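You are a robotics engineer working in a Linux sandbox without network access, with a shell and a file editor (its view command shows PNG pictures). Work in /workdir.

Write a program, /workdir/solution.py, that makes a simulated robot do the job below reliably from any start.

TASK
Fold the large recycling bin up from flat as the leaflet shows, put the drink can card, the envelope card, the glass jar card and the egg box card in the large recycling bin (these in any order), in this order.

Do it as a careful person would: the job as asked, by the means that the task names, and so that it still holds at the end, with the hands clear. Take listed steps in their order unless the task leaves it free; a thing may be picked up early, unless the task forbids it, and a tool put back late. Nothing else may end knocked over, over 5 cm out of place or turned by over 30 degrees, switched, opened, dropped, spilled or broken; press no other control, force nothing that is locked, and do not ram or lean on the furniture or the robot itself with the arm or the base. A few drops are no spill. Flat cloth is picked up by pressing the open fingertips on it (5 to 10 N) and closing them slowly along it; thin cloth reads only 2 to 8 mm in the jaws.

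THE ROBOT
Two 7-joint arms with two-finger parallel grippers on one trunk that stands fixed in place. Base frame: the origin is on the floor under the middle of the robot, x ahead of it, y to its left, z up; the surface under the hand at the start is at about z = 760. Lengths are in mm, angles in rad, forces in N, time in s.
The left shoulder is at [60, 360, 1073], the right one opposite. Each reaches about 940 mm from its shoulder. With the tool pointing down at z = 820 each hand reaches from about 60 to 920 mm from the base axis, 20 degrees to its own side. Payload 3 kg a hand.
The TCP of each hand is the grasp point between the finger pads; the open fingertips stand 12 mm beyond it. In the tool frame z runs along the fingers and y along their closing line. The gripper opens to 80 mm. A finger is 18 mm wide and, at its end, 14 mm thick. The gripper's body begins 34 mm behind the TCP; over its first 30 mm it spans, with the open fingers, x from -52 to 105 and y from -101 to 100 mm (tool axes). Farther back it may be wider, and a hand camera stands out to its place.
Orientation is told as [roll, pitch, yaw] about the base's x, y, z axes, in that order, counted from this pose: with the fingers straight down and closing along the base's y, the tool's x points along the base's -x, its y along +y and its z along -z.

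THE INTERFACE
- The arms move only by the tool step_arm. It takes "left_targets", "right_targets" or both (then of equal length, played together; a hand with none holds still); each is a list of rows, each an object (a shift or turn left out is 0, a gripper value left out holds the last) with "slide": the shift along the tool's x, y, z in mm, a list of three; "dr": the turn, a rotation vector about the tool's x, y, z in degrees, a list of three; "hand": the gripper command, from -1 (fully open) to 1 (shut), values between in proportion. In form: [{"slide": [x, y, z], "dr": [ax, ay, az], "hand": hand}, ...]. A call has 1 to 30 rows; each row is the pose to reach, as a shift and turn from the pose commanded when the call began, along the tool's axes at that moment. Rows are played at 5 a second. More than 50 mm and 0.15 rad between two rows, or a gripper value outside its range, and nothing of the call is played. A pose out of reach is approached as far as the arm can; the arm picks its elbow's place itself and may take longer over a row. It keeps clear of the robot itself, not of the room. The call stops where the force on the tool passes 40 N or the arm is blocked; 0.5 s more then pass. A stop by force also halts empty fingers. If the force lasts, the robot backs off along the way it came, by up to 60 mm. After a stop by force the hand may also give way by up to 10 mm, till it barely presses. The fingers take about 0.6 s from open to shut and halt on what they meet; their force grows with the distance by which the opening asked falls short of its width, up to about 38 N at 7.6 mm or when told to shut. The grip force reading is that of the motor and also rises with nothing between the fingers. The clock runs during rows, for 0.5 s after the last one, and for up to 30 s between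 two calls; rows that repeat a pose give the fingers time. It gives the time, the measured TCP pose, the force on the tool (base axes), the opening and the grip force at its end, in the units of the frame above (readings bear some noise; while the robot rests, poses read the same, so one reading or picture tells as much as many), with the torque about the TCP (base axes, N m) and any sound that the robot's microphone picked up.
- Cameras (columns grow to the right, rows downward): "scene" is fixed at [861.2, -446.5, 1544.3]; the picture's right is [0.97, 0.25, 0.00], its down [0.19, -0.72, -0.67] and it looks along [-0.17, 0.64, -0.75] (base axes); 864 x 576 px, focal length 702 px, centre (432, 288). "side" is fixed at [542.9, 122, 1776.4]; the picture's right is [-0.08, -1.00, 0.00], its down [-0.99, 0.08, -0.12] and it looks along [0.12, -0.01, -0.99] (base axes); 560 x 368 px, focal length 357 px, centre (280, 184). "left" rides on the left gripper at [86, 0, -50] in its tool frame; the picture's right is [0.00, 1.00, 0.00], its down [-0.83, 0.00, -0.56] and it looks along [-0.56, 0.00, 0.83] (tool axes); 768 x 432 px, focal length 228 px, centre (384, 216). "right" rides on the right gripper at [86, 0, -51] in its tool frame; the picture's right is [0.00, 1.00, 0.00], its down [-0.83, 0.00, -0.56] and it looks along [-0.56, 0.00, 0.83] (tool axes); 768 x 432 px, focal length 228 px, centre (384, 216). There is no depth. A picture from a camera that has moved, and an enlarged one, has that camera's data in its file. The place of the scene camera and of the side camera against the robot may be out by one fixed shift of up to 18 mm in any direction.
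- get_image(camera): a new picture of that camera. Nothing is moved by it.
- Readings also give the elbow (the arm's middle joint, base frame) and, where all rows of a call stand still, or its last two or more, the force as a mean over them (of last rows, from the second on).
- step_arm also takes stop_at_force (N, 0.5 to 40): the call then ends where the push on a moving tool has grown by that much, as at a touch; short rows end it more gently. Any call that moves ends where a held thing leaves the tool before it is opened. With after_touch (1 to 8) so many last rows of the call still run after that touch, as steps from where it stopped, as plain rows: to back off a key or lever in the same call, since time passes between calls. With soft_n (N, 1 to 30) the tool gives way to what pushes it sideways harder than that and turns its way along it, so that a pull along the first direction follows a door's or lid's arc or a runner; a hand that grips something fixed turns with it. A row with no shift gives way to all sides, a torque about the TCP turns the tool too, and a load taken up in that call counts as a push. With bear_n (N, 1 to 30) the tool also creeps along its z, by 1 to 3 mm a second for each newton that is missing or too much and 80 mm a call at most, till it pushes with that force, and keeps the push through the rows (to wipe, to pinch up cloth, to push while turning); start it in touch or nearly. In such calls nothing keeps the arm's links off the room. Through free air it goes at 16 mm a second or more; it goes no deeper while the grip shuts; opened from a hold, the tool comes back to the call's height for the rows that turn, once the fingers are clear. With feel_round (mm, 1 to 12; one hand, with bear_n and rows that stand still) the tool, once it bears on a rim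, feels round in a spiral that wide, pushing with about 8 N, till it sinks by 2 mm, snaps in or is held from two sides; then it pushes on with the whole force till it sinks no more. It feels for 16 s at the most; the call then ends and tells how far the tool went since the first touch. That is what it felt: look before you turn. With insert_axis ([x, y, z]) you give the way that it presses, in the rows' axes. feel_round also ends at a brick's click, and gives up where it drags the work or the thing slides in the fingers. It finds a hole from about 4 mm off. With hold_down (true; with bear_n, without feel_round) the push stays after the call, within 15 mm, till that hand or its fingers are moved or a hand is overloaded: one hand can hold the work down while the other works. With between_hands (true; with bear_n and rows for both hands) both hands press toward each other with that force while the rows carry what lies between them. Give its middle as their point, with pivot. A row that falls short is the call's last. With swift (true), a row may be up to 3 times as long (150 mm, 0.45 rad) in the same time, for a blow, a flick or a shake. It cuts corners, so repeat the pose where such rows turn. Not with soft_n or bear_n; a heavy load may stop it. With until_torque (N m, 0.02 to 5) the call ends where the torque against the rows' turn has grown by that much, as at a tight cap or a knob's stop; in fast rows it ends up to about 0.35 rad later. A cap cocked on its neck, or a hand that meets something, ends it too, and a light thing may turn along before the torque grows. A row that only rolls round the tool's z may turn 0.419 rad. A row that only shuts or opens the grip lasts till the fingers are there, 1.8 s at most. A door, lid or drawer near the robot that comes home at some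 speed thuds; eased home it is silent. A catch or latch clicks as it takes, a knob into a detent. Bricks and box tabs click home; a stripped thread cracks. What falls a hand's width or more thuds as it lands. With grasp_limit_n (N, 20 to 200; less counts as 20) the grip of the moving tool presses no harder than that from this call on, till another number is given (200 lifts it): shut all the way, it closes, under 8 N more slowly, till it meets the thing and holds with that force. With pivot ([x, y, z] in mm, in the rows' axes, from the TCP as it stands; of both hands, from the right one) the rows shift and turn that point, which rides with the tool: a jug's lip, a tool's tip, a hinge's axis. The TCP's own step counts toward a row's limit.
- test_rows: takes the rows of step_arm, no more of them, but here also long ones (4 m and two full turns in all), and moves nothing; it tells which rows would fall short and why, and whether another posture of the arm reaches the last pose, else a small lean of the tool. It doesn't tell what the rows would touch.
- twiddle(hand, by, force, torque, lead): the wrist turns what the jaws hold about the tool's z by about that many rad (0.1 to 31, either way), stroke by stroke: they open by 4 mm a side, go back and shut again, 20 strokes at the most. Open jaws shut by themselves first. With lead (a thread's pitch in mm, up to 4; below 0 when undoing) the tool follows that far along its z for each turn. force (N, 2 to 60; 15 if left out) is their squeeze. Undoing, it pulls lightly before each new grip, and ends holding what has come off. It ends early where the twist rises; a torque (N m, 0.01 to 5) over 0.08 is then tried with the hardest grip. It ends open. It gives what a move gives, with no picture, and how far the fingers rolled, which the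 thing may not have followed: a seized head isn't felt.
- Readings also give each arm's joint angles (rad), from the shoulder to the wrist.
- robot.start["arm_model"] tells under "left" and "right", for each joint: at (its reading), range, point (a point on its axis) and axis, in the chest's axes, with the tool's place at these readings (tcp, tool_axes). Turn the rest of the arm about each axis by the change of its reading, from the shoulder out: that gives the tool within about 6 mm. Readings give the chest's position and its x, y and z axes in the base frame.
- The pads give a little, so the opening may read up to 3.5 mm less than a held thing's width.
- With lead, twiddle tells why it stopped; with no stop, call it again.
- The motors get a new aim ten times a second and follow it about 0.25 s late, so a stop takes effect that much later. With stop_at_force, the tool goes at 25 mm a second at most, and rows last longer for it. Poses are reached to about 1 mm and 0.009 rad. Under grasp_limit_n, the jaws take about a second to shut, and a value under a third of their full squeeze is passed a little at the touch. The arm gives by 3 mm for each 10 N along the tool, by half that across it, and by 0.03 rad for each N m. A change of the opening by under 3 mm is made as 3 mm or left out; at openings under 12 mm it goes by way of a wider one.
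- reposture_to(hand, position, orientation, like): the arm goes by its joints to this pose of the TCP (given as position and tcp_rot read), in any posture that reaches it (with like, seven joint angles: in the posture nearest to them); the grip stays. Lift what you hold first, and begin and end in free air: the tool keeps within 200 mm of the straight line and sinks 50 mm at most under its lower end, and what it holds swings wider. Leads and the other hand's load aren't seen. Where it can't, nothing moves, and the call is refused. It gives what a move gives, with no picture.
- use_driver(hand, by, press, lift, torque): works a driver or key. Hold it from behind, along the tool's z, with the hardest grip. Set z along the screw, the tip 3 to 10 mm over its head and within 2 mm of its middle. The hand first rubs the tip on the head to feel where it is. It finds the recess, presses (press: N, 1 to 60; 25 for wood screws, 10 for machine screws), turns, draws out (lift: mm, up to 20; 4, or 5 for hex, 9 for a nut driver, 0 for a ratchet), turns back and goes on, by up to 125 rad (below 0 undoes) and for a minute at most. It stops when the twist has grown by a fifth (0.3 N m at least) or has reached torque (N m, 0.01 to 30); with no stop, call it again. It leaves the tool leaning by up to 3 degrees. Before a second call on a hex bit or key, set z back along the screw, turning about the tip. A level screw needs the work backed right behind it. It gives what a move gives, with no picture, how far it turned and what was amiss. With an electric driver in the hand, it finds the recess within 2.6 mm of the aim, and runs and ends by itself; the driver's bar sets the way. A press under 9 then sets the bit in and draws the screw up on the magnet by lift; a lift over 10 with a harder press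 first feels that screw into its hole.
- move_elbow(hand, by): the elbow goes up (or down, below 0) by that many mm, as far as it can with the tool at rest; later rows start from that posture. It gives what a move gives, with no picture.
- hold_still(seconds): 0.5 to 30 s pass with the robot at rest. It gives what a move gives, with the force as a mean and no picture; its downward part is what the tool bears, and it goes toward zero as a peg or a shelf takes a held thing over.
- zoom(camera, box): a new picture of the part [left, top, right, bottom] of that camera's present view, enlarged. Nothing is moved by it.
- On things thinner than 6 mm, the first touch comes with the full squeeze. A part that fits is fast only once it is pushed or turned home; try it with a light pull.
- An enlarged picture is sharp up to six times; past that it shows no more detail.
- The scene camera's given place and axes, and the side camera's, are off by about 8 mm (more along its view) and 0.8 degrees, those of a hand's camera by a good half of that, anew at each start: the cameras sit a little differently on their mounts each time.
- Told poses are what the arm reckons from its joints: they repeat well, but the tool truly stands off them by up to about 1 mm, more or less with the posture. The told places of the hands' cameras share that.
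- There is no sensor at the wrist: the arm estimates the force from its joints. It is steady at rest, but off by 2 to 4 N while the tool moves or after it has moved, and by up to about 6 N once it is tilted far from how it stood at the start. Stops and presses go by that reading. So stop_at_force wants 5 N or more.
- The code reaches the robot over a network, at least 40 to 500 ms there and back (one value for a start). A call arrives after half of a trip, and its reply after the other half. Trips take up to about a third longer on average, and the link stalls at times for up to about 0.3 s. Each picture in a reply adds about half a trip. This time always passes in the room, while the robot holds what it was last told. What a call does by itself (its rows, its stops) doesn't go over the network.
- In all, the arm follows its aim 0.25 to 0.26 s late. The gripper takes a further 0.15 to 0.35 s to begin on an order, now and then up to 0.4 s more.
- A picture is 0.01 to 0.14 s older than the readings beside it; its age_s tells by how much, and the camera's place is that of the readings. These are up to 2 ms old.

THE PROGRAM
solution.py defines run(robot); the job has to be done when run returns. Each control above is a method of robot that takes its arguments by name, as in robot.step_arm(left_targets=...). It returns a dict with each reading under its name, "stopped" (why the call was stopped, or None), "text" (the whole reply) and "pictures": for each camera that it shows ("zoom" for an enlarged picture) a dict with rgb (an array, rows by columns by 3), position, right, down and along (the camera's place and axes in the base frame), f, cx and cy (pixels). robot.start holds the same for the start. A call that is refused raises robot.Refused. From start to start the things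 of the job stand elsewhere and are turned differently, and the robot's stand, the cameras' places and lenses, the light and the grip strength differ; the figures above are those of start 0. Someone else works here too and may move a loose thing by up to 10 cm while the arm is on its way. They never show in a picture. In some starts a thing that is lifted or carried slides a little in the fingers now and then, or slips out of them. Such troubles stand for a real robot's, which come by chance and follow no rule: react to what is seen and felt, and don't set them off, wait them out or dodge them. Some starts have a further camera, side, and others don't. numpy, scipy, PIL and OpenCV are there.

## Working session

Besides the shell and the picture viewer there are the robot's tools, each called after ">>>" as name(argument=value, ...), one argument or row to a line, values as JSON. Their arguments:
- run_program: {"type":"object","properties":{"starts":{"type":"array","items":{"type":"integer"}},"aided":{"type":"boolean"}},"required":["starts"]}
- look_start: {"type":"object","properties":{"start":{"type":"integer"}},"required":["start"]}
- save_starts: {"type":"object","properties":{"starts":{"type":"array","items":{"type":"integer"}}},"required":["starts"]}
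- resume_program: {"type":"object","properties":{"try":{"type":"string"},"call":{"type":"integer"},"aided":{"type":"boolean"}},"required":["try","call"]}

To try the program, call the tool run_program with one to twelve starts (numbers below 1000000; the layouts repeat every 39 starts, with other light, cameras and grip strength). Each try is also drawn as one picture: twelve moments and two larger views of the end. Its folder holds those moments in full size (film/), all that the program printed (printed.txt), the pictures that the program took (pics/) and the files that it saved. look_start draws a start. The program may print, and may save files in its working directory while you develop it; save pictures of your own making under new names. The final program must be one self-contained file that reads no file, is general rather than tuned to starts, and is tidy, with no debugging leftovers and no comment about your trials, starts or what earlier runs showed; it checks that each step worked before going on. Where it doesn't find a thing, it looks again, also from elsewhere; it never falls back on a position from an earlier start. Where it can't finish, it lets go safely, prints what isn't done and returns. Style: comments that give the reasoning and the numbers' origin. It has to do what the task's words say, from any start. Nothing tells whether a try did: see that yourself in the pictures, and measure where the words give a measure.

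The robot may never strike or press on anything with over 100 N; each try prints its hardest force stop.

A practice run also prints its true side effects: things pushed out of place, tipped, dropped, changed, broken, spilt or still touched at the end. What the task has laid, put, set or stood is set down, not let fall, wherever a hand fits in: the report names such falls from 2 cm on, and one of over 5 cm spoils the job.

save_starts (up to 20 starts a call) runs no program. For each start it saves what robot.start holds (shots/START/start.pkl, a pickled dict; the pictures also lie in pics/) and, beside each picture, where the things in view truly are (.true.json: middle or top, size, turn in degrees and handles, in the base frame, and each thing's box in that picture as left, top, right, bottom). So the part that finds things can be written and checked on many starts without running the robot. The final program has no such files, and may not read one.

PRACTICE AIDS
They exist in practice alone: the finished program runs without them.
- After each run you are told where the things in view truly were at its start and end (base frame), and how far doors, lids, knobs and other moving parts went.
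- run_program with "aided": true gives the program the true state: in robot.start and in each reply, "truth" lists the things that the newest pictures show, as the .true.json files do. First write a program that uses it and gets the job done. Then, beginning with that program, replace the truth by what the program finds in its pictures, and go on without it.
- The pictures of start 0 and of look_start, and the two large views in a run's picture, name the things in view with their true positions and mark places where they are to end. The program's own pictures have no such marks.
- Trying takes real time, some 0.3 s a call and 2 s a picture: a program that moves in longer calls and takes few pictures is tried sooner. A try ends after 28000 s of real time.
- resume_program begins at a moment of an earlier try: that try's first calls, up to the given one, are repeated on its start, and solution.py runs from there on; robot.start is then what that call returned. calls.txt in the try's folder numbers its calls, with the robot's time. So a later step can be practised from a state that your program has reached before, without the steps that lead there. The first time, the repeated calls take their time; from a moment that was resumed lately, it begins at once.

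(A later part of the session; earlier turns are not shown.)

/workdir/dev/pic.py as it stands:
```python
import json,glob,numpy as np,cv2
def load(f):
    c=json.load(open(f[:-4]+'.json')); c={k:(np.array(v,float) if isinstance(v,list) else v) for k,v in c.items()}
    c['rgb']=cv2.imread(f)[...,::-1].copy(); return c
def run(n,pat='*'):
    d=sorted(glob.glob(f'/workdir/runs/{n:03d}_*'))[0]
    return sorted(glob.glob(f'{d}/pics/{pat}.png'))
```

```bash
cd /workdir; cat src/c_hand.py src/d_place.py
```

```text
# ------------------------------------------------------------------------------------- hands

REACH = 710.0       # from shoulder to wrist; at 719 the arm is straight and its elbow may flip


class Hand:
    """One arm, moved by poses in the base frame: (position, tool axes, opening or None)."""

    def __init__(self, robot, name, readings):
        self.robot, self.name = robot, name
        self.readings = readings        # the newest of all readings, shared by both hands
        self.outward = LEFT if name == "left" else -LEFT
        self.shoulder = 60 * AHEAD + 360 * self.outward + 1073 * UP
        self.mount = np.zeros(6)
        self.clicked = False

    @property
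    def position(self):
        return np.array(self.readings[self.name + "_position"], float)

    @property
    def axes(self):
        turn = Rotation.from_euler("xyz", self.readings[self.name + "_tcp_rot"])
        return turn.as_matrix() @ pointing_down(-AHEAD)

    @property
    def width(self):
        return self.readings[self.name + "_width"]

    def note(self, reply):
        self.readings.update(reply)
        self.clicked |= "click" in str(reply.get("heard", ""))
        return reply

    def view(self):
        return View(self.robot.get_image(camera=self.name)["pictures"][self.name], self.mount)

    def close_up(self, view, points):
        """An enlarged view of these points; `view` is the hand's present one."""
        pixels, size = view.project(points), np.array(view.rgb.shape[1::-1])
        low, high = pixels.min(0), pixels.max(0)
        half = size * max((high - low) / size) / 2
        box = np.clip([(low + high) / 2 - half, (low + high) / 2 + half], 0, size).round().astype(int)
        return View(self.robot.zoom(camera=self.name, box=box.ravel().tolist())["pictures"]["zoom"], self.mount)

    def wait(self, seconds):
        self.note(self.robot.hold_still(seconds=seconds))

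    def excess(self, position, axes, opening=None):
        """By how much a pose is out of reach. The wrist is 207 behind the TCP, 88 off its axis."""
        arm = position - 207 * axes[:, 2] - self.shoulder
        along = arm @ axes[:, 2]
        return math.hypot(math.sqrt(arm @ arm - along ** 2) - 88, along) - REACH

    def row(self, position, axes, opening):
        inward = (self.shoulder - position) * (1, 1, 0)
        position = position + inward / np.linalg.norm(inward) * max(0.0, self.excess(position, axes))
        turn = Rotation.from_matrix(self.axes.T @ axes).as_rotvec(degrees=True)
        row = {"slide": ((position - self.position) @ self.axes).tolist(), "dr": turn.tolist()}
        if opening is not None:
            row["hand"] = float(np.clip(1 - 2 * opening / OPEN, -1, 1))
        return row

    def play(self, poses, holding=False, **options):
        """Go through poses, five a second."""
        poses = list(poses)
        while poses:
            poses[:1] = self.line(poses[:1], mm=48, degrees=8.5)     # the most that a row may do
            rows = [self.row(*pose) for pose in poses[:30]]
            stop = self.note(self.robot.step_arm(**{self.name + "_targets": rows}, **options))["stopped"]
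            if stop and "held thing left" in stop and not holding:
                # Card that folds away under the fingers sets this off as well, so go on.
                poses = poses[max(1, int(stop.split()[3]) - 1):]
            elif stop:
                raise Halted(f"the {self.name} hand was {stop}")
            elif "bear_n" not in options and np.linalg.norm(self.position - poses[len(rows) - 1][0]) > 10:
                raise Halted(f"the {self.name} hand fell short")
            else:
                poses = poses[30:]

    def lean_and_yaw(self, axes):
        """The tool's lean (a level rotation vector) and its yaw, unwrapped to the wrist's range."""
        axis = np.cross(-UP, axes[:, 2])
        lean = axis * math.atan2(np.linalg.norm(axis), -axes[2, 2]) / (np.linalg.norm(axis) + 1e-12)
        x, y, _ = -Rotation.from_rotvec(-lean).apply(axes[:, 0])
        middle = -62 * self.outward[1]
        return np.append(np.degrees(lean), middle + wrap(math.degrees(math.atan2(y, x)) - middle))

    def line(self, poses, mm=40.0, degrees=7.5):
        """Poses along straight lines from where the hand is through the given ones."""
        position, angles, path = self.position, self.lean_and_yaw(self.axes), []
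        for goal, axes, opening in poses:
            shift, turn = goal - position, self.lean_and_yaw(axes) - angles
            for share in steps(0, 1, 1 / max(1, np.linalg.norm(shift) / mm, np.linalg.norm(turn) / degrees)):
                now = angles + turn * share
                lean = Rotation.from_rotvec(now[:3], degrees=True).as_matrix()
                path.append((position + shift * share, lean @ turned(UP, now[3]) @ pointing_down(-AHEAD), opening))
            position, angles = goal, angles + turn
        return path

    def go(self, *poses, mm=40.0, **options):
        self.play(self.line(poses, mm), **options)

    def approach(self, *poses, **options):
        """Go as far as the hand can; tell whether it arrived."""
        try:
            self.go(*poses, **options)
        except Halted:
            return False
        return True

    def shifted(self, shift, opening=None):
        return self.position + shift, self.axes, opening

    def pinch(self, position, axes):
        """Shut the fingers at this pose and tell how wide they stay."""
        self.play([(position, axes, 0)] * 4)
        return self.width

    def touch_down(self, depth):
        """Sink slowly till the fingertips meet something; tell whether they did."""
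        return not self.approach(self.shifted(-UP * depth), mm=1.5, stop_at_force=6)

    def let_go(self):
        """Open, and draw back along the fingers till they are clear of the bin."""
        self.approach(*[self.shifted(0, max(self.width, 36))] * 3)
        self.approach(self.shifted(-90 * self.axes[:, 2]))


def backs_off(step):
    """If the hand is halted in this step it lets go, and the step gives None."""
    @functools.wraps(step)
    def guarded(hand, *arguments):
        try:
            return step(hand, *arguments)
        except Halted:
            hand.let_go()
            return None
    return guarded


def by_edge(point, axes, side, opening=0.0):
    """The pose that puts the fingertips' outer edge on the given side at this point."""
    across = math.copysign(opening / 2 + FINGER, axes[:, 1] @ side)
    return point - axes @ (0, across, TIP), axes, opening


# ----------------------------------------------------------------------------------- finding

SEARCH_X, SEARCH_Y = np.arange(250.0, 1050.0, 4.0), np.arange(-650.0, 750.0, 4.0)


def park(hand):
    """Out of the other arm's way, high over the room between the robot and the table."""
    hand.approach(hand.shifted(UP * max(0.0, TABLE + 140 - hand.position[2])),
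                  (370 * AHEAD + 520 * hand.outward + 1040 * UP, pointing_down(-AHEAD), None))


def find(thing, hand):
    """Find a flat thing from high above, from further places if need be."""
    for ahead, aside in ((480, 300), (480, 170), (630, 300), (630, 170), (480, 450)):
        hand.approach((ahead * AHEAD + aside * hand.outward + 1040 * UP, pointing_down(-AHEAD), 0))
        view = hand.view()
        thing.state.update(x=ahead + 150.0, y=(aside - 120) * hand.outward[1])
        if thing.search(view, SEARCH_X, SEARCH_Y, range(0, 180, 4)) > 0.55:
            thing.fit([view])
            return
    raise Trouble(f"I can't see the {thing.name}")


def calibrate(thing, hand):
    """View a thing from three sides: that tells its place and how the camera sits on the hand.

    The hand also steps aside between them, or a twisted camera would look like a twisted thing.
    """
    for _ in attempts(3, f"my views of the {thing.name} don't agree"):
        views = []
        for yaw, aside in ((0, -50), (-80, 50), (-160, -50)):
            side = turned(UP, yaw * hand.outward[1]) @ -AHEAD
            position = thing.frame.at(0, 0, 210) + 30 * (side - AHEAD) + aside * hand.outward
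            hand.approach((position, pointing_down(side), 0))
            views.append(hand.view())
        thing.fit(views[:1], mounts=[hand.mount], reaches=(16, 8, 4))
        if thing.fit(views, mounts=[hand.mount], reaches=(16, 8, 4, 2)) > 0.55:
            return views
        hand.mount[:] = 0       # it was moved between the views
        find(thing, hand)


def bare_strip(views, y):
    """The x of the table's near edge and of the game board's: the steps to and from its blue."""
    xs, ys = np.arange(200.0, 1050.0), np.arange(y - 300, y + 300, 4.0)
    colours = [view.sample(view.project(table_grid(xs, ys))) for view in views]
    bare = np.mean([is_blue(rgb) | is_green(rgb) for rgb in colours], axis=(0, 2))
    step = np.correlate(bare, np.repeat([-1.0, 1.0], 12), "valid") / 12
    edge = step[:550].argmax()
    if step[edge] < 0.25:
        raise Trouble("I can't see the table's edge")
    return xs[edge + 12], xs[edge + 12 + 250 + step[edge + 250:].argmin()]


def locate(thing, hand, pose, scans=None):
    """Measure a thing from pose(frame), with the hinges in scans ({name: angles to try}).

    If it isn't where it should be, it is searched for, and then measured from its new place.
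    """
    def match(view):
        thing.fit([view], reaches=(24, 12, 6))
        for hinge, angles in (scans or {}).items():
            thing.scan(view, hinge, angles)
        return thing.fit([view], sorted({*thing.loose_hinges(), *(scans or {})})) > 0.55

    height = 0
    for _ in attempts(5, f"I have lost sight of the {thing.name}"):
        position, axes, opening = pose(thing.frame)
        hand.approach((position + UP * height, axes, opening))
        view, before, (x, y, yaw) = hand.view(), dict(thing.state), thing.place
        if not match(view):
            thing.state.update(before)
            near = np.arange(-400.0, 400.0, 4.0)
            thing.search(view, x + near, y + near, yaw + np.arange(-90, 91, 5))
            if not match(view):
                thing.state.update(before)
                height += 40
                continue
        if np.linalg.norm(thing.place - (x, y, yaw)) < 20:
            return view
        height = 0


# ---------------------------------------------------------------------- laying the blank out

def from_above(frame):
    return frame.at(0, 0, 200) - 20 * AHEAD, pointing_down(LEFT), 0


@backs_off
def slide_fingertip(hand, points):
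    """Set the shut fingers' tip down at the first point and slide it lightly through the others."""
    axes = pointing_down(LEFT, -AHEAD, 15)      # leaning, it reaches further and has one known low edge
    poses = [by_edge(point, axes, -AHEAD) for point in points]
    start = poses[0][0]
    hand.go((start + UP * 70, axes, 0), (start + UP * 9, axes, 0))
    if hand.touch_down(14):
        level = UP * (hand.position[2] - start[2])
        hand.go(*[(position + level, axes, 0) for position, _, _ in poses[1:]], mm=8,
                bear_n=5, insert_axis=(-UP @ axes).tolist())
    hand.go(hand.shifted(UP * 60, 0))


def drag(hand, blank, stroke, board):
    """Drag the blank by its floor. The fingertip slips forward on it, so it starts behind the middle."""
    start = blank.frame.origin - stroke / 6
    start[0] = min(start[0], board - 90)
    slide_fingertip(hand, [start, start + stroke])


def swing_points(frame, turn):
    """Where to push on the far flap's side for this turn, which way, and the point it turns about."""
    side = math.copysign(1, frame.v @ AHEAD)
    end = -math.copysign(1, turn) * side
    reach = 47.5 + 9 * abs(frame.v @ LEFT)      # the flap's half width and the finger's
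    return frame.at(150 * end, side * reach), -side * frame.v, frame.at(-78 * end, 0)


def swing(hand, blank, turn):
    """Turn the blank by pushing the side of its far flap toward the robot."""
    touch, way, pivot = swing_points(blank.frame, turn)
    slide_fingertip(hand, [touch - 8 * way, touch]
                    + [pivot + turned(UP, angle) @ (touch - pivot) for angle in steps(0, turn, 1.8)])


def clearance(thing, holder, shift):
    """How near a thing comes to the holder on this shift."""
    corners = [plate[0] for plate in thing.plates().values()]
    rim = np.vstack([c + (np.roll(c, 1, 0) - c) * share for c in corners for share in np.arange(0, 1, 0.1)])
    return min((np.abs(holder.frame.local(rim + shift * share)[:, :2]) - (95, 50)).max(1).min()
               for share in np.linspace(0, 1, 12))


def work_place(job):
    """The nearest place (x, y, yaw) for folding, and whether the bin stands near enough to it.

    At 82 from the table's edge the near wall overhangs it, and both arms reach best. Where that
    would cramp the left arm, the bin goes to 140, with room for a finger on the table beside it.
    To the right, the hand that holds the flap down (245 from the middle) has to clear the holder.
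    """
    ahead = job.edge + (82 if job.edge > 430 else 140)
    least = max(job.holder.corners()[:, 1].max() + 245, 170)
    most = max(least + 24, 250)
    x, y, yaw = job.bin.place
    return (np.array([ahead, np.clip(y, least + 12, most - 12), 90]),
            abs(x - ahead) < 14 and least < y < most and abs(yaw - 90) < 7)


def lay_out(job):
    """Bring the flat blank lengthwise in front of the robot, by drags and swings."""
    hand, blank, holder = job.left, job.bin, job.holder
    gain = 1.1      # stroke per shift: the fingertip grips the blank little better than the table does
    for _ in attempts(16, "the blank won't go where I can fold it"):
        blank.state["yaw"] %= 180
        frame, (goal, ready) = blank.frame, work_place(job)
        if ready:
            return
        turn, shift = 90 - blank.state["yaw"], Frame(*goal).origin - frame.origin
        if abs(turn) >= 7:
            # Start the swing where it will end at the work place, with the finger off the board.
            touch, _, pivot = swing_points(frame, turn)
            shift = shift - (turned(UP, turn) - np.eye(3)) @ (frame.origin - pivot)
            spare = min(job.board - 45 - touch[0], 850 - touch[0])
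            shift[0] = min(shift[0], spare - 12)
            shift[1] = max(shift[1], holder.corners()[:, 1].max() + 235 - frame.origin[1])
            ready = spare > 0 and -25 < shift[0] < 40 and -90 < shift[1] < 15
        if ready:
            swing(hand, blank, float(np.clip(turn, -50, 50)))
        else:
            # Off the board first, so as not to sweep its loose cards aside, unless the holder bars that.
            on_board = blank.corners()[:, 0].max() > job.board
            routes = [shift * AHEAD] * int(on_board and shift[0] < -30) + [shift, LEFT * max(shift[1], 30)]
            room = min(clearance(blank, holder, 0 * UP), 15) - 2
            shift = next((route for route in routes if clearance(blank, holder, route) > room), routes[-1])
            shift = shift * min(1.0, 150 / np.linalg.norm(shift))
            drag(hand, blank, gain * shift, job.board)
        hand.approach(from_above(Frame(*(hand.position[:2] + frame.origin[:2]) / 2, 0)))
        view = hand.view()
        if blank.search(view, SEARCH_X, SEARCH_Y, range(0, 180, 4)) < 0.6 or blank.fit([view]) < 0.5:
            find(blank, hand)
        if not ready:
            followed = (blank.frame.origin - frame.origin) @ shift / (shift @ shift)
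            gain = float(np.clip(gain / max(followed, 0.1), 1.0, 1.6))
```

```bash
cd /workdir; cat src/e_fold.py
```

```text
# ----------------------------------------------------------------------------------- folding
# The creases spring back by some 70 degrees, so every panel is bent well past its place. The right
# hand keeps the bin from sliding, the left one folds and, between its steps, measures the bin.

END_WALL = 73.4     # the middle of a finished end wall, along u


def over_end(frame):
    return frame.at(110, 0, 150), pointing_down(frame.u), OPEN


def stand_back(job):
    """Take the left hand out of the right one's way."""
    job.left.go((job.bin.frame.at(230, 0, 150), pointing_down(job.bin.frame.u), OPEN))


def measure(job, scans=None):
    return locate(job.bin, job.left, over_end, scans)


@backs_off
def slide_bin(hand, box, goal, grip, tipped=None):
    """Slide the bin to a place (x, y, yaw) by a grip, holding it in the pose `tipped` on the way."""
    start, frame = box.place, box.frame

    def at(share, pose):
        now = Frame(*(start + (goal - start) * share))
        return now.at(*frame.local(pose[0])), now.axes @ frame.axes.T @ pose[1], 0

    shares = steps(0, 1, 1 / max(1, np.linalg.norm((goal - start)[:2]) / 20, abs(goal[2] - start[2]) / 7.5))
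    try:
        hand.play([at(share, tipped or grip) for share in (0, 0, *shares)] + [at(1, grip)] * 2, holding=True)
    finally:        # the bin has come as far as the hand has
        turn = hand.lean_and_yaw(hand.axes)[3] - hand.lean_and_yaw(grip[1])[3]
        x, y, _ = hand.position + turned(UP, turn) @ (frame.origin - grip[0])
        box.state.update(x=x, y=y, yaw=start[2] + turn)


@backs_off
def hold_flap_down(hand, frame):
    """Press the idle end flap on the table with two wide-set fingertips, so it can't turn."""
    for lean in range(3, 16):       # as upright as the reach allows, for the camera to clear the cards
        axes = pointing_down(-frame.u, -frame.u, lean)
        position = frame.at(-152, 0, SHEET) - TIP * axes[:, 2]
        if hand.excess(position, axes) < -2:
            break
    hand.go((position + UP * 110, axes, 76), (position + UP * 7, axes, 76))
    hand.touch_down(12)
    hand.play([(hand.position, axes, 76)] * 6, bear_n=25, hold_down=True, insert_axis=(-UP @ axes).tolist())


@backs_off
def raise_wall(hand, frame, side):
    """Push on a long wall's edge, carry it up by friction, and hold it bent over till it sets."""
    outward, hinge = frame.v * side, frame.at(-5, WALL_HINGE * side, SHEET / 2)
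    axes = pointing_down(frame.u, -outward, 2)

    def finger(out, up):
        return by_edge(hinge + outward * out + UP * up, axes, -outward)

    def at(angle):      # the wall is 56 long: 53 presses on its edge, 44 to 48 lie on its face
        if angle <= 90:
            return finger((53 - ramp(angle, 0, 45)) * cos(angle), low + 52 * sin(angle) - 8 * ramp(angle, 50, 80))
        radius = 44 + 4 * ramp(angle, 90, 140)
        return finger(radius * cos(angle) + sin(angle), radius * sin(angle) - cos(angle))

    hand.go(finger(64, 90), finger(64, 3))
    hand.touch_down(9)      # beyond the table's edge it touches nothing and ends below the wall
    low = hand.position[2] - finger(64, 0)[0][2] + 0.2
    hand.play(hand.line([at(0)], mm=3) + [at(angle) for angle in (0, 2, 4, 7, 10, 14, 18, *steps(18, 160, 8))])
    hand.wait(8)
    hand.play([at(angle) for angle in steps(160, 80, 15)] + [finger(25, 45), finger(25, 90)])


@backs_off
def crease_ear(hand, frame, side):
    """Bend an ear to and fro between nearly shut fingers, which puts no load on its wall."""
    outward, hinge = frame.v * side, frame.at(EAR_HINGE, 53 * side, 22 + TIP)

    def at(angle, opening, shift=0):
        return (hinge + 35 * (frame.u * cos(angle) - outward * sin(angle)) + shift,
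                turned(UP, -side * angle) @ pointing_down(-side * frame.u), opening)

    hand.go(at(0, 40, UP * 60 + outward * 5), at(0, 40, outward * 5))
    hand.play([at(0, 5)] * 3)
    hand.play([at(angle, 5) for angle in steps(0, 135, 8.4)])
    hand.play([at(angle, 5) for angle in steps(135, 80, 8.4)] + [at(80, 25, UP * up) for up in (0, 0, 30, 60)])


def wall_grip(box):
    """A grip on the near wall that leans away from the working end and clears the other."""
    frame = box.frame
    return frame.at(-50 if box.state["outer-"] > 45 else -60, 52, 45), pointing_down(-frame.u, -frame.u, 25)


def grip_near_wall(job):
    """Take the measured bin by its near wall, bring it to the work place and measure it there."""
    hand = job.right
    for _ in attempts(3, "I can't get hold of the bin's wall"):
        position, axes = wall_grip(job.bin)
        if np.linalg.norm(hand.position - position) > 12:
            hand.go(hand.shifted(UP * max(0.0, TABLE + 105 - hand.position[2]), 40), (position + UP * 60, axes, 40))
        if hand.approach((position, axes, 40), mm=15) and hand.pinch(position, axes) > 0.7:     # the wall reads 1.5
            goal, near = work_place(job)
            if not near:
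                slide_bin(hand, job.bin, goal, (position, axes))
            measure(job)
            if np.linalg.norm(hand.position - wall_grip(job.bin)[0]) < 8:
                return
        hand.let_go()
        measure(job)


@backs_off
def fold_ear(hand, frame, side):
    """Sweep an ear inward with one finger and pinch it flat on its wall; tell whether it was there."""
    axes, opening = pointing_down(frame.u), 32

    def at(angle, up=0):    # the inner finger's corner runs along the ear's outer face, 15 over the floor
        radius = 38 if angle <= 90 else 24 + 8 * ramp(angle, 90, 140)
        u = EAR_HINGE + radius * cos(angle) + sin(angle) + 9
        v = WALL_HINGE - radius * sin(angle) + cos(angle) + FINGER * (angle <= 90) + opening / 2
        return frame.at(u, side * v, 15 + TIP + up), axes, opening

    hand.go(at(-20, 55), at(-20))
    hand.play([at(angle) for angle in (*steps(-20, 40, 8), *steps(40, 150, 10))])
    pinch = frame.at(EAR_HINGE - 24, side * 50, 15 + TIP)
    doubled = hand.pinch(pinch, axes) > 3       # ear and wall read 4 to 6, the wall alone 1.5
    hand.play([(pinch, axes, opening)] * 3 + [at(angle) for angle in (140, 120, 100, 85, 75)]
              + [at(75, 30), at(75, 60)])
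    return doubled


@backs_off
def tip_up(hand, box):
    """Tip the bin 45 degrees over the end flap's crease, so that the flap then stands off the table.

    The bin is drawn back meanwhile: the flap trails, and the arm stays within its reach.
    """
    frame, grip, axes = box.frame, hand.position, hand.axes
    crease = frame.at(END_HINGE, 0, SHEET / 2)

    def at(angle):
        turn = turned(frame.v, angle)
        return (crease + turn @ (grip - crease) + UP * 2 * ramp(angle, 0, 10) - frame.u * draw * max(0, angle - 5),
                turn @ axes, 0)

    for draw in np.arange(4.0, 6.1, 0.5):
        if hand.excess(*at(45)) < 0:
            break
    hand.play([at(angle) for angle in (*steps(0, 45, 5), *steps(45, 0, 5), 0)], holding=True)
    hand.play([hand.shifted(0, 30)] * 4)        # let it settle, in case it slid in the fingers


@backs_off
def fold_end(hand, frame):
    """Raise the end flap, roll it over the ears and press its tab home; tell whether it clicked."""
    axes, length = pointing_down(frame.v), END_EDGE - END_HINGE

    def finger(out, up, v=0.0):
        return by_edge(frame.at(END_HINGE + out, v, SHEET / 2 + up), axes, -frame.u, OPEN)

    def raising(angle):     # under the flap's tip, beside its tab at first
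        return finger(length * cos(angle) + sin(angle), max(5, length * sin(angle) - 30 + 14 * ramp(angle, 15, 75)),
                      25 - 25 * ramp(angle, 45, 90))

    def rolling(angle):     # round the top crease, 58 over the floor
        return finger(45 * cos(angle) + sin(angle) - 2.4 * ramp(angle, 90, 135), 58 + 45 * sin(angle) - cos(angle))

    def astride(inner, outer, up):      # the fingers' inner faces along u, and their tips' height
        return frame.at((inner + outer) / 2, 0, up + TIP), axes, outer - inner

    def squeezing(opening, up):
        return astride(END_WALL - opening / 2, END_WALL + opening / 2, up)

    hand.go(finger(length + 9, 90, 25), finger(length + 9, 5, 25))
    hand.play([raising(angle) for angle in steps(5, 50, 5)])
    hand.play([raising(angle) for angle in steps(50, 90, 6)] + [rolling(angle) for angle in steps(90, 180, 8)])
    hand.play([astride(42, 122, 54)] + [astride(42, outer, 49) for outer in (122, 108, 94, 84, 79)])
    hand.play([astride(inner, 79, up) for inner, up in ((43, 44), (43, 39), (43, 34), (46, 28), (50, 22))])
    hand.clicked = False
    hand.play([astride(inner, 78, 20) for inner in (54, 58, 62, 66)])
    hand.play([squeezing(12, up) for up in (17, 14, 12, 10)] + [squeezing(0, 10)] * 3)
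    hand.play([squeezing(12, 10)] * 3)      # eased, the inner wall slips down and its tab drops in
    return hand.clicked


def end_is_shut(job):
    """Look at the end at +u. Unlocked, its flap springs out over the table and is measured there."""
    box = job.bin
    box.state.update({"outer+": 90.0, "top+": 94.0, "inner+": 85.0})
    view = measure(job)
    beyond = view.sample(view.project(box.frame.grid(np.arange(86, 100), np.arange(-30, 31), 0))); say("beyond %.2f" % is_green(beyond).mean())
    if is_green(beyond).mean() < 0.5:
        return True
    box.state.update({"outer+": 20.0, "top+": 20.0, "inner+": 15.0})
    measure(job, {hinge: range(0, 91, 10) for hinge in ("outer+", "top+", "inner+")})
    return False


def move_by_end(job, end, goal):
    """Pinch a finished end wall and slide the bin to a place, its other end tipped off the table."""
    hand, box = job.left, job.bin
    for _ in attempts(4, "I can't move the bin by its end wall"):
        frame = box.frame
        position, axes = frame.at(END_WALL * end, 0, 30), pointing_down(frame.v * end)
        hand.go((position + UP * 75, axes, 30))
        if hand.approach((position, axes, 30), mm=15) and hand.pinch(position, axes) > 3:       # three layers read 6
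            heel, tip = frame.at(77 * end, 0), turned(frame.v, 3 * end)
            slide_bin(hand, box, goal, (position, axes), (heel + tip @ (position - heel) + UP, tip @ axes))
        hand.let_go()
        measure(job)
        if np.linalg.norm(box.place - goal) < 12:
            return


def raise_walls(job):
    """Stand both long walls up, and loosen the far ear while its wall still has no other support."""
    left, right, box = job.left, job.right, job.bin
    for _ in attempts(3, "I can't hold the blank down"):
        lay_out(job)
        calibrate(box, left)
        stand_back(job)
        hold_flap_down(right, box.frame)
        measure(job); job.log("held")
        if np.linalg.norm(box.frame.local(right.position)[:2] - (-153, 0)) < 10:
            break
        right.let_go()       # the blank was moved while the hand was on its way
        park(right)
    for side in (1, -1):
        wall = "wall" + sign_name(side)
        box.state.update({"ear" + sign_name(end, side): -13.0 for end in (1, -1)})      # they splay as it bends
        for _ in attempts(3, "a long wall won't stay up"):
            raise_wall(left, box.frame, side)
            measure(job, {wall: range(0, 131, 10)}); job.log(wall)
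            if box.state[wall] > 80:
                break
    crease_ear(left, box.frame, -1)
    box.state["ear+-"] = 65.0
    right.let_go()
    measure(job); job.log("fork")


def close_end(job):
    """Fold the ears and the flap of the end at +u, and see that it stays shut."""
    left, right, box = job.left, job.right, job.bin
    grip_near_wall(job); job.log("gripped")
    for side in (-1, 1):
        ear = "ear+" + sign_name(side)
        for _ in attempts(3, "an ear won't fold in"):
            doubled = fold_ear(left, box.frame, side)
            box.state[ear] = 90.0 if doubled else box.state[ear]
            measure(job); job.log("ear %s" % doubled)
            if doubled:
                break
    seen_shut = False
    for _ in attempts(6, "an end of the bin won't lock"):
        if box.state["outer+"] < 11:        # the finger needs 20 mm under the flap's tip
            stand_back(job)
            tip_up(right, box)
            box.state["outer+"] = 16.0
            measure(job, {"outer+": range(0, 41, 5)}); job.log("tipped")
            grip_near_wall(job); job.log("gripped")
            continue
        clicked = fold_end(left, box.frame); job.log("end %s" % clicked)
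        left.let_go()
        shut = end_is_shut(job); job.log("shut %s" % shut)
        if shut and (clicked or seen_shut):     # a tab that is home already doesn't click again
            right.let_go()
            right.approach(right.shifted(-150 * box.frame.u))
            return
        seen_shut = shut
        grip_near_wall(job)


def fold_bin(job):
    raise_walls(job)
    close_end(job)
    job.bin.swap_ends()
    move_by_end(job, -1, work_place(job)[0]); job.log("turned")
    close_end(job)
```

```bash
cd /workdir; cat src/f_cards.py src/z_main.py; cat dev/hook.py 2>/dev/null; cat dev/lg.sh; cat dev/v.py
```

```text
# ------------------------------------------------------------------------------------- cards
# The cards are 30 x 30 x 3 and stand 11 to 41 over the table in the holder's slots. A card's border
# tells its kind of waste: the four that are named are the recyclable ones, bordered lime green.

SLOTS = [(u, 28.0) for u in (69.0, 23.0, -23.0, -69.0)] + [(u, -28.0) for u in (46.0, 0.0, -46.0)]
SPOTS = [(10.0, -18.0), (-10.0, -18.0), (10.0, 18.0), (-10.0, 18.0)]    # where the fingers fit in the bin
CARRY = 102.0       # the TCP's height at which a card's lower edge clears the bin's rim by 12


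def facing_cards(frame):
    """The camera 130 in front of the holder, turned toward it as far as the wrist allows."""
    yaw = np.clip(77 + wrap(math.degrees(math.atan2(-frame.v[1], -frame.v[0])) - 77), -60, 215)
    side = turned(UP, yaw) @ -AHEAD
    return frame.at(0, 130, 130) - 86 * side, pointing_down(side), OPEN


def green_slots(job):
    """The slots whose cards show a green border on the side that the holder's frame calls front."""
    view = locate(job.holder, job.right, facing_cards)
    frame = job.holder.frame
    view = job.right.close_up(view, frame.grid((-95, 95), (-40, 40), (15, 45)).reshape(-1, 3))
    wood = np.median(view.sample(view.project(frame.grid(np.arange(-80, 80), np.arange(38, 45), 18))), (0, 1))
    slots = []
    for u, v in SLOTS:
        face = view.sample(view.project(frame.grid(u + np.arange(-19, 19, 0.5), v + 1.5, np.arange(18, 44, 0.5))))
        # Against the wood, lime has 0.65 of its red and 0.65 of its blue; yellow has 0.9 of its red.
        red, green, blue = np.moveaxis(face / wood, -1, 0)
        share = np.mean((red < 0.74 * green) & (blue < 1.0 * green)); say("share %.2f" % share, end=" ")
        if share > 0.07:
            slots.append((u, v))
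    return slots


def wanted_slots(job):
    """Look at the holder from either side in turn till the four green cards show."""
    for attempt in attempts(6, "I can't make out the four cards"):
        if attempt % 2 == 0:
            calibrate(job.holder, job.right)
        slots = green_slots(job)
        if len(slots) == len(SPOTS):
            return slots
        job.holder.state["yaw"] += 180


def across(frame):
    """Tool axes for closing along a frame's v, with the camera on the side that the wrist likes."""
    return pointing_down(frame.u if frame.u @ LEFT < 0 else -frame.u)


def take_from_slot(job, slot):
    """Pinch a standing card's upper 12 mm by its faces and lift it out; tell whether it came."""
    hand, holder = job.right, job.holder
    locate(holder, hand, lambda frame: (frame.at(0, 0, 130) + 10 * across(frame)[:, 0], across(frame), OPEN))
    position, axes = holder.frame.at(*slot, 29 + TIP), across(holder.frame)
    hand.go((position + UP * 40, axes, 26), (position + UP * 20, axes, 26))
    if hand.approach((position, axes, 26), mm=4, stop_at_force=8) and not 1.5 < hand.pinch(position, axes) < 4.5:
        hand.play([(position, axes, 26)] * 3)
    hand.go(hand.shifted(UP * 12), mm=6)
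    hand.go((holder.frame.at(*slot, CARRY), axes, None))
    return 1.5 < hand.width < 4.5


def over_bin(frame):
    """Over the bin, with the camera inside its walls, so that it sees the whole floor."""
    return frame.at(0, 46, CARRY + 20), pointing_down(-frame.v), None


def lay_in_bin(job, spot):
    """Stand the held card on the bin's floor and tip it over outward; tell whether it got there."""
    hand = job.right
    locate(job.bin, hand, over_bin)
    frame = job.bin.frame
    axes, outward = pointing_down(-frame.v), frame.u * np.sign(spot[0])
    hand.go((frame.at(*spot, CARRY), axes, None))
    if hand.width < 1.5:
        return False
    hand.go((frame.at(*spot, 36 + TIP), axes, None))
    hand.touch_down(19)     # deeper, the gripper's body would meet the rim
    hand.approach(*[hand.shifted(UP + outward * way, 26) for way in (0, 0, 0, 8, 12, 16, 16)])
    hand.approach(hand.shifted(UP * 70))
    return True


def cards_in_bin(job):
    """How many cards' worth of the bin's floor is covered."""
    view = locate(job.bin, job.right, over_bin)
    floor = view.sample(view.project(job.bin.frame.grid(np.arange(-66, 67), np.arange(-46, 47), 4)))
    return np.sum(~is_green(floor)) / 28 ** 2


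def bring_bin(job):
    """If need be, slide the bin toward the holder till the right hand reaches into it."""
    box = job.bin

    def beyond_reach(place):
        return job.right.excess(Frame(*place).at(26, -18, 32), pointing_down(AHEAD)) > -8

    if beyond_reach(box.place):
        goal = np.array([job.edge + 64, box.place[1], 90])
        while beyond_reach(goal) and clearance(box, job.holder, Frame(*goal).origin - box.frame.origin) > 22:
            goal[1] -= 4
        move_by_end(job, 1, goal)


def fill_bin(job):
    park(job.right)
    bring_bin(job); job.log("brought")
    park(job.left)
    for slot, spot in zip(wanted_slots(job), SPOTS):
        held = take_from_slot(job, slot); job.log("taken %s" % held, 0)
        laid = held and lay_in_bin(job, spot)
        count = cards_in_bin(job); job.log("laid %s %.2f" % (laid, count), 2)


# -------------------------------------------------------------------------------- the whole job

class Job:
    """The hands, the things and what is known of the table."""

    def __init__(self, robot):
        readings = dict(robot.start)
        self.left, self.right = Hand(robot, "left", readings), Hand(robot, "right", readings)
        self.bin, self.holder = Bin(), Holder()
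        self.edge = self.board = None       # the x of the table's and of the game board's near edge


def survey(job):
    find(job.holder, job.right)
    find(job.bin, job.left)
    views = calibrate(job.bin, job.left)
    job.edge, job.board = bare_strip(views[1:], job.bin.state["y"]); job.log("survey %.0f %.0f" % (job.edge, job.board))


def run(robot):
    job = Job(robot)
    try:
        survey(job)
        fold_bin(job)
        fill_bin(job)
    except (Trouble, robot.Refused) as trouble:
        print("Not done:", trouble)
    for hand in (job.right, job.left):
        park(hand)
# ---- dev only
_run=run; _Job=Job; AG=[0]; LOG=open('log.txt','w')
_f0=Thing.fit
def _fit(*a,**k):
    AG[0]=_f0(*a,**k); return AG[0]
Thing.fit=_fit
def cards(): return ' '.join('%s%s'%(k[:5],[round(x) for x in v['centre']]+[v.get('tilt')]) for k,v in TRUTH.items() if k.split()[0] in('drink','envelope','glass','egg','tea','sweet','glue') and k.endswith('card'))
class Job(_Job):
    def log(s,tag,k=1):
        r=SPY[0].last
        print(tag,'t=%.0f'%r['clock'],*['%s %s F=%s w=%.1f'%(h[0],np.array(r[h+'_position']),np.array(r[h+'_force']),r[h+'_width']) for h in('left','right')],file=LOG)
        if k==1: print('     ',seen(s.bin),'agree %.2f'%AG[0],'\n     ',true_bin(),file=LOG)
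        if k==2: print('     ',s.bin.place,cards(),file=LOG)
        LOG.flush()
def _wrap(nm):
    f=globals()[nm]
    def w(hand,blank,x,*a):
        print('t=%.0f'%SPY[0].last['clock'],seen(blank),'->',nm,x,file=LOG); f(hand,blank,x,*a)
    globals()[nm]=w
_wrap('drag'); _wrap('swing')
SPY=[]
def run(robot):
    SPY.append(Spy(robot)); _run(SPY[0])
#!/bin/bash
# short view of a run's log: events only
cd /workdir; for d in runs/$1*; do echo "== $d"; grep -v '^      ' $d/log.txt | grep -v "held thing left.*the commanded pose i" | sed -E 's/ l \[.* r \[/ r [/; s/ F=\[[^]]*\]//' | cut -c1-${2:-150} | awk '/^  \[(t=|STOP)/ {printf "\n%s\n",$0; next} {sub(/ r \[.*/,""); printf "%s; ",$0} END {print ""}'; cat $d/printed.txt | tail -3; done; date
import sys,time,pickle,json; sys.path.insert(0,'/workdir/dev')
import glob
for f in sorted(glob.glob('/workdir/src/[a-y]_*.py')): exec(compile(open(f).read(),f,'exec'))
from pic import load; from pic import run as pics
np.set_printoptions(precision=2,suppress=True,linewidth=200)
def draw(th,view,reach=3,s=2):
    im=cv2.resize(view.rgb.astype(np.uint8),None,fx=s,fy=s,interpolation=cv2.INTER_CUBIC)
    w,n,_=th.outline(view)
    if len(w):
        p=view.project(w@th.corners()); o=th.edge_offsets(view,p,n,reach)
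        for q,k in zip(p,o):
            cv2.circle(im,tuple(np.round((q+.5)*s-.5).astype(int)),1,(255,255,0) if abs(k)<1.6 else (255,0,0),-1)
    return im[...,::-1]
def grid(ims,cols,path='/workdir/dev/t.png'):
    ims=list(ims)+[ims[0]*0]*(-len(ims)%cols)
    cv2.imwrite(path,np.vstack([np.hstack(ims[i:i+cols]) for i in range(0,len(ims),cols)]))
```

```bash
cd /workdir; cat dev/dbg.py; cat dev/e34.py; cat dev/e33.py; cat dev/pic.py; ls runs | tail -20; cat runs/054_start11/log.txt | head -60; cat runs/054_start11/printed.txt | head -60
```

```text
# ---- dev only
import json
np.set_printoptions(precision=1,suppress=True,linewidth=200)
TRUTH={}
def say(*a,**k): print(*a,file=globals().get('LOG'),flush=True,**k)
class Spy:
    def __init__(s,robot):
        s._r=robot; s.start=robot.start; s.Refused=robot.Refused; s.last=robot.start; s._note(robot.start)
    def _note(s,r):
        if 'clock' in r and 'left_position' in r: s.last=r
        if r.get('truth'):
            TRUTH.clear()
            for t in r['truth']: TRUTH[t['name'].replace('large recycling bin ','')+('_goal' if 'top' in t else '')]=t
        if r.get('heard'): say('  [heard %s t=%.0f]'%(r['heard'],r['clock']))
        if r.get('stopped') and 'as much as was asked' not in r['stopped']: say('  [STOP t=%.0f %s]'%(r['clock'],r['stopped'][:80]))
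        for l in r['text'].split('\n'):
            if 'short' in l or 'reach' in l: say('  [t=%.0f %s]'%(r.get('clock',0),l[:200]))
        return r
    def __getattr__(s,k):
        f=getattr(s._r,k)
        return lambda **a: s._note(f(**a))
    def show(s,tag=''):
        r=s.last; print(tag,'t=%.1f'%r['clock'],*['%s p=%s F=%s w=%.1f'%(h[0],np.array(r[h+'_position']),np.array(r[h+'_force']),r[h+'_width']) for h in('left','right')])
def true_bin():
    b=TRUTH.get('large recycling bin',{})
    return 'true %s %s %s '%(b.get('centre'),b.get('yaw'),b.get('tilt'))+' '.join('%s=%.0f'%(''.join(w[0] for w in k.split()),v['now']) for k,v in sorted(TRUTH.items()) if abs(v.get('now',0))>1.5)
def seen(b): return ' '.join('%s=%.1f'%kv for kv in b.state.items() if abs(kv[1])>1e-6)
def run(robot):
    robot=Spy(robot); rd=dict(robot.start); L=Hand(robot,'left',rd); R=Hand(robot,'right',rd)
    frame=Frame(520.7,372.9,88.9); axes=pointing_down(frame.v)
    def astride(inner, outer, up): return frame.at((inner + outer) / 2, 0, up + TIP), axes, outer - inner
    def squeezing(opening, up): return astride(END_WALL - opening / 2, END_WALL + opening / 2, up)
    def tell(tag):
        L.view(); h={k:v['now'] for k,v in TRUTH.items() if 'now' in v}
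        print(tag,frame.local(L.position),'F',np.array(rd['left_force'])@frame.axes,'w %.1f'%L.width,'FR',rd['right_force'],[h.get('right '+k) for k in('outer wall','wall top','inner wall','back ear','front ear')],TRUTH.get('large recycling bin',{}).get('centre'))
    tell('start')
    L.play([squeezing(12, up) for up in (17, 14, 12, 10)] + [squeezing(0, 10)] * 3); tell('sq')
    L.play([squeezing(12, 10)] * 3); tell('eased')
    for tag,rows in (('sq0',[squeezing(0,10)]*3),('e12',[squeezing(12,10)]*3),('up14',[squeezing(12,14)]*2),('sq0 14',[squeezing(0,14)]*3),('down10',[squeezing(0,10)]*2),('down8',[squeezing(0,8)]*2),('e12 8',[squeezing(12,8)]*3),('e16 8',[squeezing(16,8)]*3)):
        try: L.play(rows)
        except Halted as e: print(e)
        tell(tag)
def run(robot):
    robot=Spy(robot); rd=dict(robot.start); L=Hand(robot,'left',rd); b=Bin()
    find(b,L); views=calibrate(b,L); edge,board=bare_strip(views[1:],b.state['y']); print(edge,board)
    def look():
        L.approach(from_above(Frame(edge+130,b.state['y'],0))); v=L.view()
        b.search(v, SEARCH_X, SEARCH_Y, range(0, 180, 4)); b.fit([v]); return b.place
    axes = pointing_down(LEFT, -AHEAD, 15)
    for sp,F,lift in ((48,5,0),(48,10,0),(48,15,0),(36,6,0),(36,12,0),(48,8,1),(48,8,-1)):
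        a=look()
        d=edge+190-a[0]
        if abs(d)>12: drag(L,b,AHEAD*d*1.1,board); a=look()
        p=by_edge(b.frame.origin+20*AHEAD,axes,-AHEAD)[0]
        L.go((p+UP*70,axes,0),(p+UP*9,axes,0)); L.touch_down(14); p=L.position
        S=steps(0,144,sp)
        try: L.play([(p,axes,0)]*4+[(p-AHEAD*d+UP*lift*3*(d<140),axes,0) for d in S],bear_n=F, insert_axis=(-UP @ axes).tolist())
        except Halted as e: print(e)
        q=L.position; f=rd['left_force']
        L.go(L.shifted(UP*60,0)); c=look(); print(sp,F,lift,'hand',q-p,f,'blank',c-a)
import json,glob,numpy as np,cv2
def load(f):
    c=json.load(open(f[:-4]+'.json')); c={k:(np.array(v,float) if isinstance(v,list) else v) for k,v in c.items()}
    c['rgb']=cv2.imread(f)[...,::-1].copy(); return c
def run(n,pat='*'):
    d=sorted(glob.glob(f'/workdir/runs/{n:03d}_*'))[0]
    return sorted(glob.glob(f'{d}/pics/{pat}.png'))
049_start11
049_start16
049_start18
049_start22
049_start24
049_start29
049_start34
049_start38
050_start25
050_start29
050_start30
050_start37
051_start25
051_start37
052_start25
052_start29
052_start37
053_start18
053_start36
054_start11
start [71.3 -0.1 32.9] F [-0.5  1.5  2.8] w 10.6 FR [2.0, -1.4, 0.0] [89.4, 77.1, 97.0, 89.4, 89.4] [521.0, 372.0, 761.0]
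sq [74.1 -0.4 26. ] F [-1.9  2.3 13.4] w 5.9 FR [2.5, 1.7, 0.3] [89.7, 78.1, 102.3, 89.5, 89.5] [520.0, 373.0, 761.0]
  [heard click t=198]
eased [73.3 -0.7 24.5] F [-1.4  5.1 19.5] w 12.2 FR [3.2, 1.8, 0.2] [89.5, 96.8, 82.5, 89.4, 89.4] [521.0, 373.0, 761.0]
sq0 [73.7 -0.9 24.5] F [-2.1  5.  24.3] w 6.3 FR [3.2, 2.1, 0.8] [89.6, 96.2, 84.2, 89.4, 89.4] [521.0, 373.0, 761.0]
e12 [73.6 -1.1 24.4] F [-1.8  5.  29.7] w 12.2 FR [3.1, 1.7, 0.7] [89.5, 96.2, 84.2, 89.4, 89.4] [521.0, 373.0, 761.0]
up14 [73.4 -0.6 24.6] F [-0.5  0.8 24.3] w 12.2 FR [2.7, 1.5, 0.7] [89.6, 96.3, 84.2, 89.4, 89.4] [521.0, 373.0, 761.0]
sq0 14 [73.4 -0.6 24.6] F [-0.2 -0.9 22.2] w 6.3 FR [2.6, 1.4, 0.7] [89.6, 96.3, 84.1, 89.4, 89.4] [521.0, 373.0, 761.0]
down10 [73.4 -0.5 24.6] F [-0.5 -3.  26.5] w 6.3 FR [2.7, 1.6, 1.2] [89.6, 96.3, 84.2, 89.4, 89.4] [521.0, 372.0, 761.0]
  [STOP t=207 stopped in row 2 (left hand): the force on the tool passed its limit at 40 N (th]
the left hand was stopped in row 2 (left hand): the force on the tool passed its limit at 40 N (the readings are from after the stop); the commanded pose is now the measured one
down8 [73.2 -0.7 24.7] F [-1.1  1.7  5.4] w 6.3 FR [2.4, 0.1, 1.2] [89.6, 96.3, 84.2, 89.4, 89.4] [521.0, 372.0, 761.0]
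e12 8 [73.5 -1.2 24.5] F [-1.7  2.  15. ] w 12.2 FR [3.3, 0.8, 1.4] [89.5, 96.2, 83.1, 89.4, 89.4] [521.0, 372.0, 761.0]
e16 8 [73.5 -1.2 24.4] F [-2.2  0.5 26.5] w 16.2 FR [3.7, 1.5, 1.3] [89.5, 96.2, 83.1, 89.4, 89.4] [521.0, 372.0, 761.0]cat: runs/054_start11/log.txt: No such file or directory
```

```bash
cd /workdir; dev/lg.sh 049 200 | cut -c1-900; ls runs/049_start11; sed -n 85,125p runs/049_start11/calls.txt | cut -c1-200
```

```text
== runs/049_start11
survey 378 702 t=12; t=12 x=519.6 y=258.7 yaw=78.1 -> drag [ 15.9 122.3   0. ]; t=25 x=538.2 y=357.7 yaw=75.6 -> swing 14.351562331226901; t=35 x=518.6 y=354.3 yaw=89.5 -> drag [-0.7 21.1  0. ]; held t=67; wall+ t=91; wall- t=114; fork t=131; gripped t=137; ear True t=149; ear True t=162; tipped t=172; gripped t=177; end False t=198; beyond 0.00; shut True t=205; 
  [STOP t=224 stopped in row 5 (left hand): the force on the tool passed its limit at 50 N (th]
end None t=229; 
Not done: I have lost sight of the bin
== runs/049_start16
survey 581 901 t=12; t=12 x=721.9 y=261.1 yaw=150.6 -> drag [-45.9   0.    0. ]; t=22 x=684.0 y=259.9 yaw=150.7 -> drag [ -4.7 108.4   0. ]; t=33 x=684.9 y=351.5 yaw=150.6 -> swing -50.0; t=47 x=625.7 y=326.4 yaw=103.2 -> drag [ 65.4 -17.4   0. ]; t=56 x=684.5 y=309.9 yaw=102.9 -> swing -12.863326448193035; held t=87; wall+ t=110; wall- t=133; fork t=152; gripped t=157; ear True t=169; ear True t=181; tipped t=190; gripped t=194; 
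  [STOP t=212 stopped in row 5 (right hand): the force on the tool passed its limit at 40 N (t]
end None t=215; beyond 0.00; shut True t=220; end None t=243; beyond 0.00; shut True t=250; 
  [STOP t=259 stopped in row 5 (left hand): the force on the tool passed its limit at 46 N (th]

  [STOP t=271 stopped in row 6 (left hand): the force on the tool passed its limit at 53 N (th]

  [STOP t=283 stopped in row 5 (left hand): the force on the tool passed its limit at 52 N (th]

  [STOP t=295 stopped in row 5 (left hand): the force on the tool passed its limit at 75 N (th]

Not done: I can't move the bin by its end wall
== runs/049_start18
survey 581 901 t=17; t=17 x=730.4 y=254.7 yaw=93.8 -> drag [-74.2 -18.4   0. ]; held t=58; wall+ t=84; wall- t=109; fork t=128; gripped t=135; ear True t=149; ear True t=164; tipped t=175; gripped t=180;   [heard click t=205]; end True t=205; beyond 0.00; shut True t=213; turned t=241; gripped t=249; ear True t=263; ear True t=277; tipped t=288; gripped t=294;   [heard click t=319]; end True t=319; beyond 0.00; shut True t=326; brought t=354; share 0.18 share 0.02 share 0.18 share 0.00 share 0.21 share 0.00 share 0.14 taken True t=388; laid True 1.00 t=404; taken True t=417; laid True 2.37 t=432; taken True t=447; laid True 3.03 t=464; taken True t=477; laid True 4.41 t=492; 
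== runs/049_start22
survey 533 850 t=12; t=12 x=747.9 y=342.4 yaw=133.4 -> drag [-106.7   -0.     0. ]; t=25 x=649.1 y=341.0 yaw=136.9 -> swing -46.908368500884336; t=39 x=586.9 y=329.0 yaw=93.9 -> drag [ 30.3 -76.7   0. ]; t=48 x=610.2 y=280.3 yaw=93.7 -> drag [  7.3 -34.1   0. ]; held t=80; wall+ t=104; wall- t=127; fork t=143; gripped t=148; ear True t=160; ear True t=172; tipped t=182; gripped t=186;   [heard click t=204]; end True t=205; beyond 0.00; shut True t=212; turned t=235; gripped t=242; ear True t=254; ear True t=266; tipped t=275; gripped t=279;   [heard click t=299]; end True t=299; beyond 0.00; shut True t=306; brought t=329; share 0.19 share 0.02 share 0.19 share 0.00 share 0.19 share 0.00 share 0.17 taken True t=359; laid True 1.20 t=372; taken True t=382; laid True 2.44 t=395; taken True t=406; laid True 3.10 t=418; taken True t=429; laid True 4.58 t=441; 
== runs/049_start24
survey 382 701 t=12; t=12 x=519.3 y=224.9 yaw=78.3 -> swing 11.686174750756393; t=24 x=502.9 y=221.5 yaw=89.0 -> drag [21.  21.6  0. ]; held t=58; wall+ t=82; wall- t=106; fork t=124; gripped t=131; ear True t=144; ear True t=157; tipped t=167; gripped t=172;   [heard click t=193]; end True t=193; beyond 0.00; shut True t=200; turned t=225; gripped t=232; ear True t=245; ear True t=258; tipped t=268; gripped t=274;   [heard click t=297]; end True t=297; beyond 0.00; shut True t=305; brought t=329; share 0.01 share 0.00 share 0.01 share 0.01 share 0.00 share 0.00 share 0.00 share 0.19 share 0.02 share 0.19 share 0.00 share 0.19 share 0.00 share 0.16 taken True t=367; laid True 1.67 t=381; taken True t=392; laid True 2.56 t=406; taken True t=416; laid True 4.00 t=430; taken True t=441; laid True 4.93 t=455; 
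== runs/049_start29
survey 431 750 t=17; t=17 x=660.9 y=116.9 yaw=5.0 -> drag [-134.5   -0.     0. ]; t=32 x=543.7 y=116.8 yaw=5.5 -> swing 50.0; t=49 x=509.3 y=172.3 yaw=54.0 -> drag [56.8 -5.9  0. ]; t=60 x=540.5 y=167.9 yaw=53.3 -> swing 36.74945835733069; t=76 x=494.4 y=176.1 yaw=87.9 -> drag [29.8  9.4  0. ]; held t=115; wall+ t=142; wall- t=168; fork t=187; gripped t=195; ear True t=210; ear True t=225; tipped t=236; gripped t=242;   [heard click t=268]; end True t=268; beyond 0.00; shut True t=275; turned t=305; gripped t=313; 
  [STOP t=321 stopped in row 15 (left hand): the force on the tool passed its limit at 44 N (t]
ear None t=326; ear True t=340; ear True t=356; tipped t=367; gripped t=374;   [heard click t=400]; end True t=400; beyond 0.00; shut True t=408; brought t=419; share 0.16 share 0.02 share 0.15 share 0.00 share 0.17 share 0.00 share 0.06 share 0.00 share 0.00 share 0.00 share 0.00 share 0.00 share 0.00 share 0.00 share 0.16 share 0.02 share 0.16 share 0.00 sh; 
Not done: I can't make out the four cards
== runs/049_start34
survey 431 751 t=13; t=13 x=632.1 y=363.5 yaw=106.9 -> drag [-106.   -0.    0.]; t=25 x=542.7 y=363.2 yaw=104.4 -> drag [ -12.3 -141.8    0. ]; t=37 x=536.9 y=249.7 yaw=105.5 -> swing -15.497280550400973; held t=72; wall+ t=98; wall- t=122; fork t=140; gripped t=148; ear True t=161; ear True t=173; tipped t=184; gripped t=188;   [heard click t=211]; end True t=211; beyond 0.00; shut True t=218; turned t=243; gripped t=250; ear True t=263; ear True t=276; tipped t=286; gripped t=290; end False t=313; beyond 0.00; shut True t=320; 
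  [STOP t=355 stopped in row 5 (left hand): the force on the tool passed its limit at 43 N (th]
end None t=360; beyond 0.00; shut True t=370; 
  [t=393 left hand out of reach, approached as far as the arm can: row 1 (row 1: the arm can't take that pose from this posture; short by 0.0 mm and 0.052 rad)]
brought t=401; share 0.00 share 0.00 share 0.00 share 0.00 share 0.00 share 0.00 share 0.00 share 0.17 share 0.02 share 0.17 share 0.00 share 0.16 share 0.00 share 0.16 taken True t=441; laid True 1.26 t=457; taken True t=471; laid True 2.08 t=487; taken True t=500; laid True 3.30 t=516; taken True t=530; laid True 4.18 t=546; 
== runs/049_start38
survey 381 700 t=10; t=10 x=585.2 y=305.0 yaw=4.8 -> drag [-106.   -0.    0.]; t=22 x=484.9 y=305.4 yaw=5.2 -> drag [   3.8 -124.8    0. ]; t=32 x=494.0 y=211.4 yaw=7.7 -> swing 50.0; t=46 x=449.8 y=260.1 yaw=55.0 -> drag [ 84.8 -47.9   0. ]; t=56 x=508.3 y=226.9 yaw=55.7 -> swing 34.314273582181166; t=68 x=461.7 y=228.9 yaw=87.3 -> drag [85.9  0.   0. ]; held t=100; wall+ t=123; wall- t=147; fork t=164; gripped t=170; ear True t=181; ear True t=193; tipped t=203; gripped t=209;   [heard click t=229]; end True t=229; beyond 0.00; shut True t=236; turned t=258; gripped t=264; ear True t=276; ear True t=288; tipped t=297; gripped t=300;   [heard click t=322]; end True t=322; beyond 0.00; shut True t=328; brought t=336; share 0.00 share 0.00 share 0.00 share 0.00 share 0.00 share 0.00 share 0.00 share 0.15 share 0.02 share 0.15 share 0.00 share 0.12 share 0.00 share 0.13 taken True t=369; l
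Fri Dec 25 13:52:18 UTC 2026
calls.txt
film
film.png
log.txt
pics
printed.txt
solution.py
85 173.9 s step_arm
86 175.3 s step_arm
87 176.9 s step_arm
88 177.0 s get_image
89 181.0 s step_arm
90 183.7 s step_arm
91 188.1 s step_arm
92 190.0 s step_arm
93 191.6 s step_arm
94 193.6 s step_arm
95 194.5 s step_arm
96 196.7 s step_arm
97 198.0 s step_arm
98 200.1 s step_arm
99 201.4 s step_arm
100 204.6 s step_arm
101 204.7 s get_image
102 206.4 s step_arm
103 207.8 s step_arm
104 208.7 s step_arm
105 208.8 s get_image
106 212.8 s step_arm
107 215.2 s step_arm
108 219.6 s step_arm
109 222.0 s step_arm
110 223.6 s step_arm
111 226.1 s step_arm
112 227.9 s step_arm
113 228.7 s step_arm
114 230.0 s step_arm
115 231.2 s step_arm
116 234.3 s step_arm
117 234.4 s get_image
118 236.1 s step_arm
119 236.3 s get_image
120 238.0 s step_arm
121 238.1 s get_image
122 239.6 s step_arm
123 239.8 s get_image
124 241.5 s step_arm
125 241.6 s get_image
```

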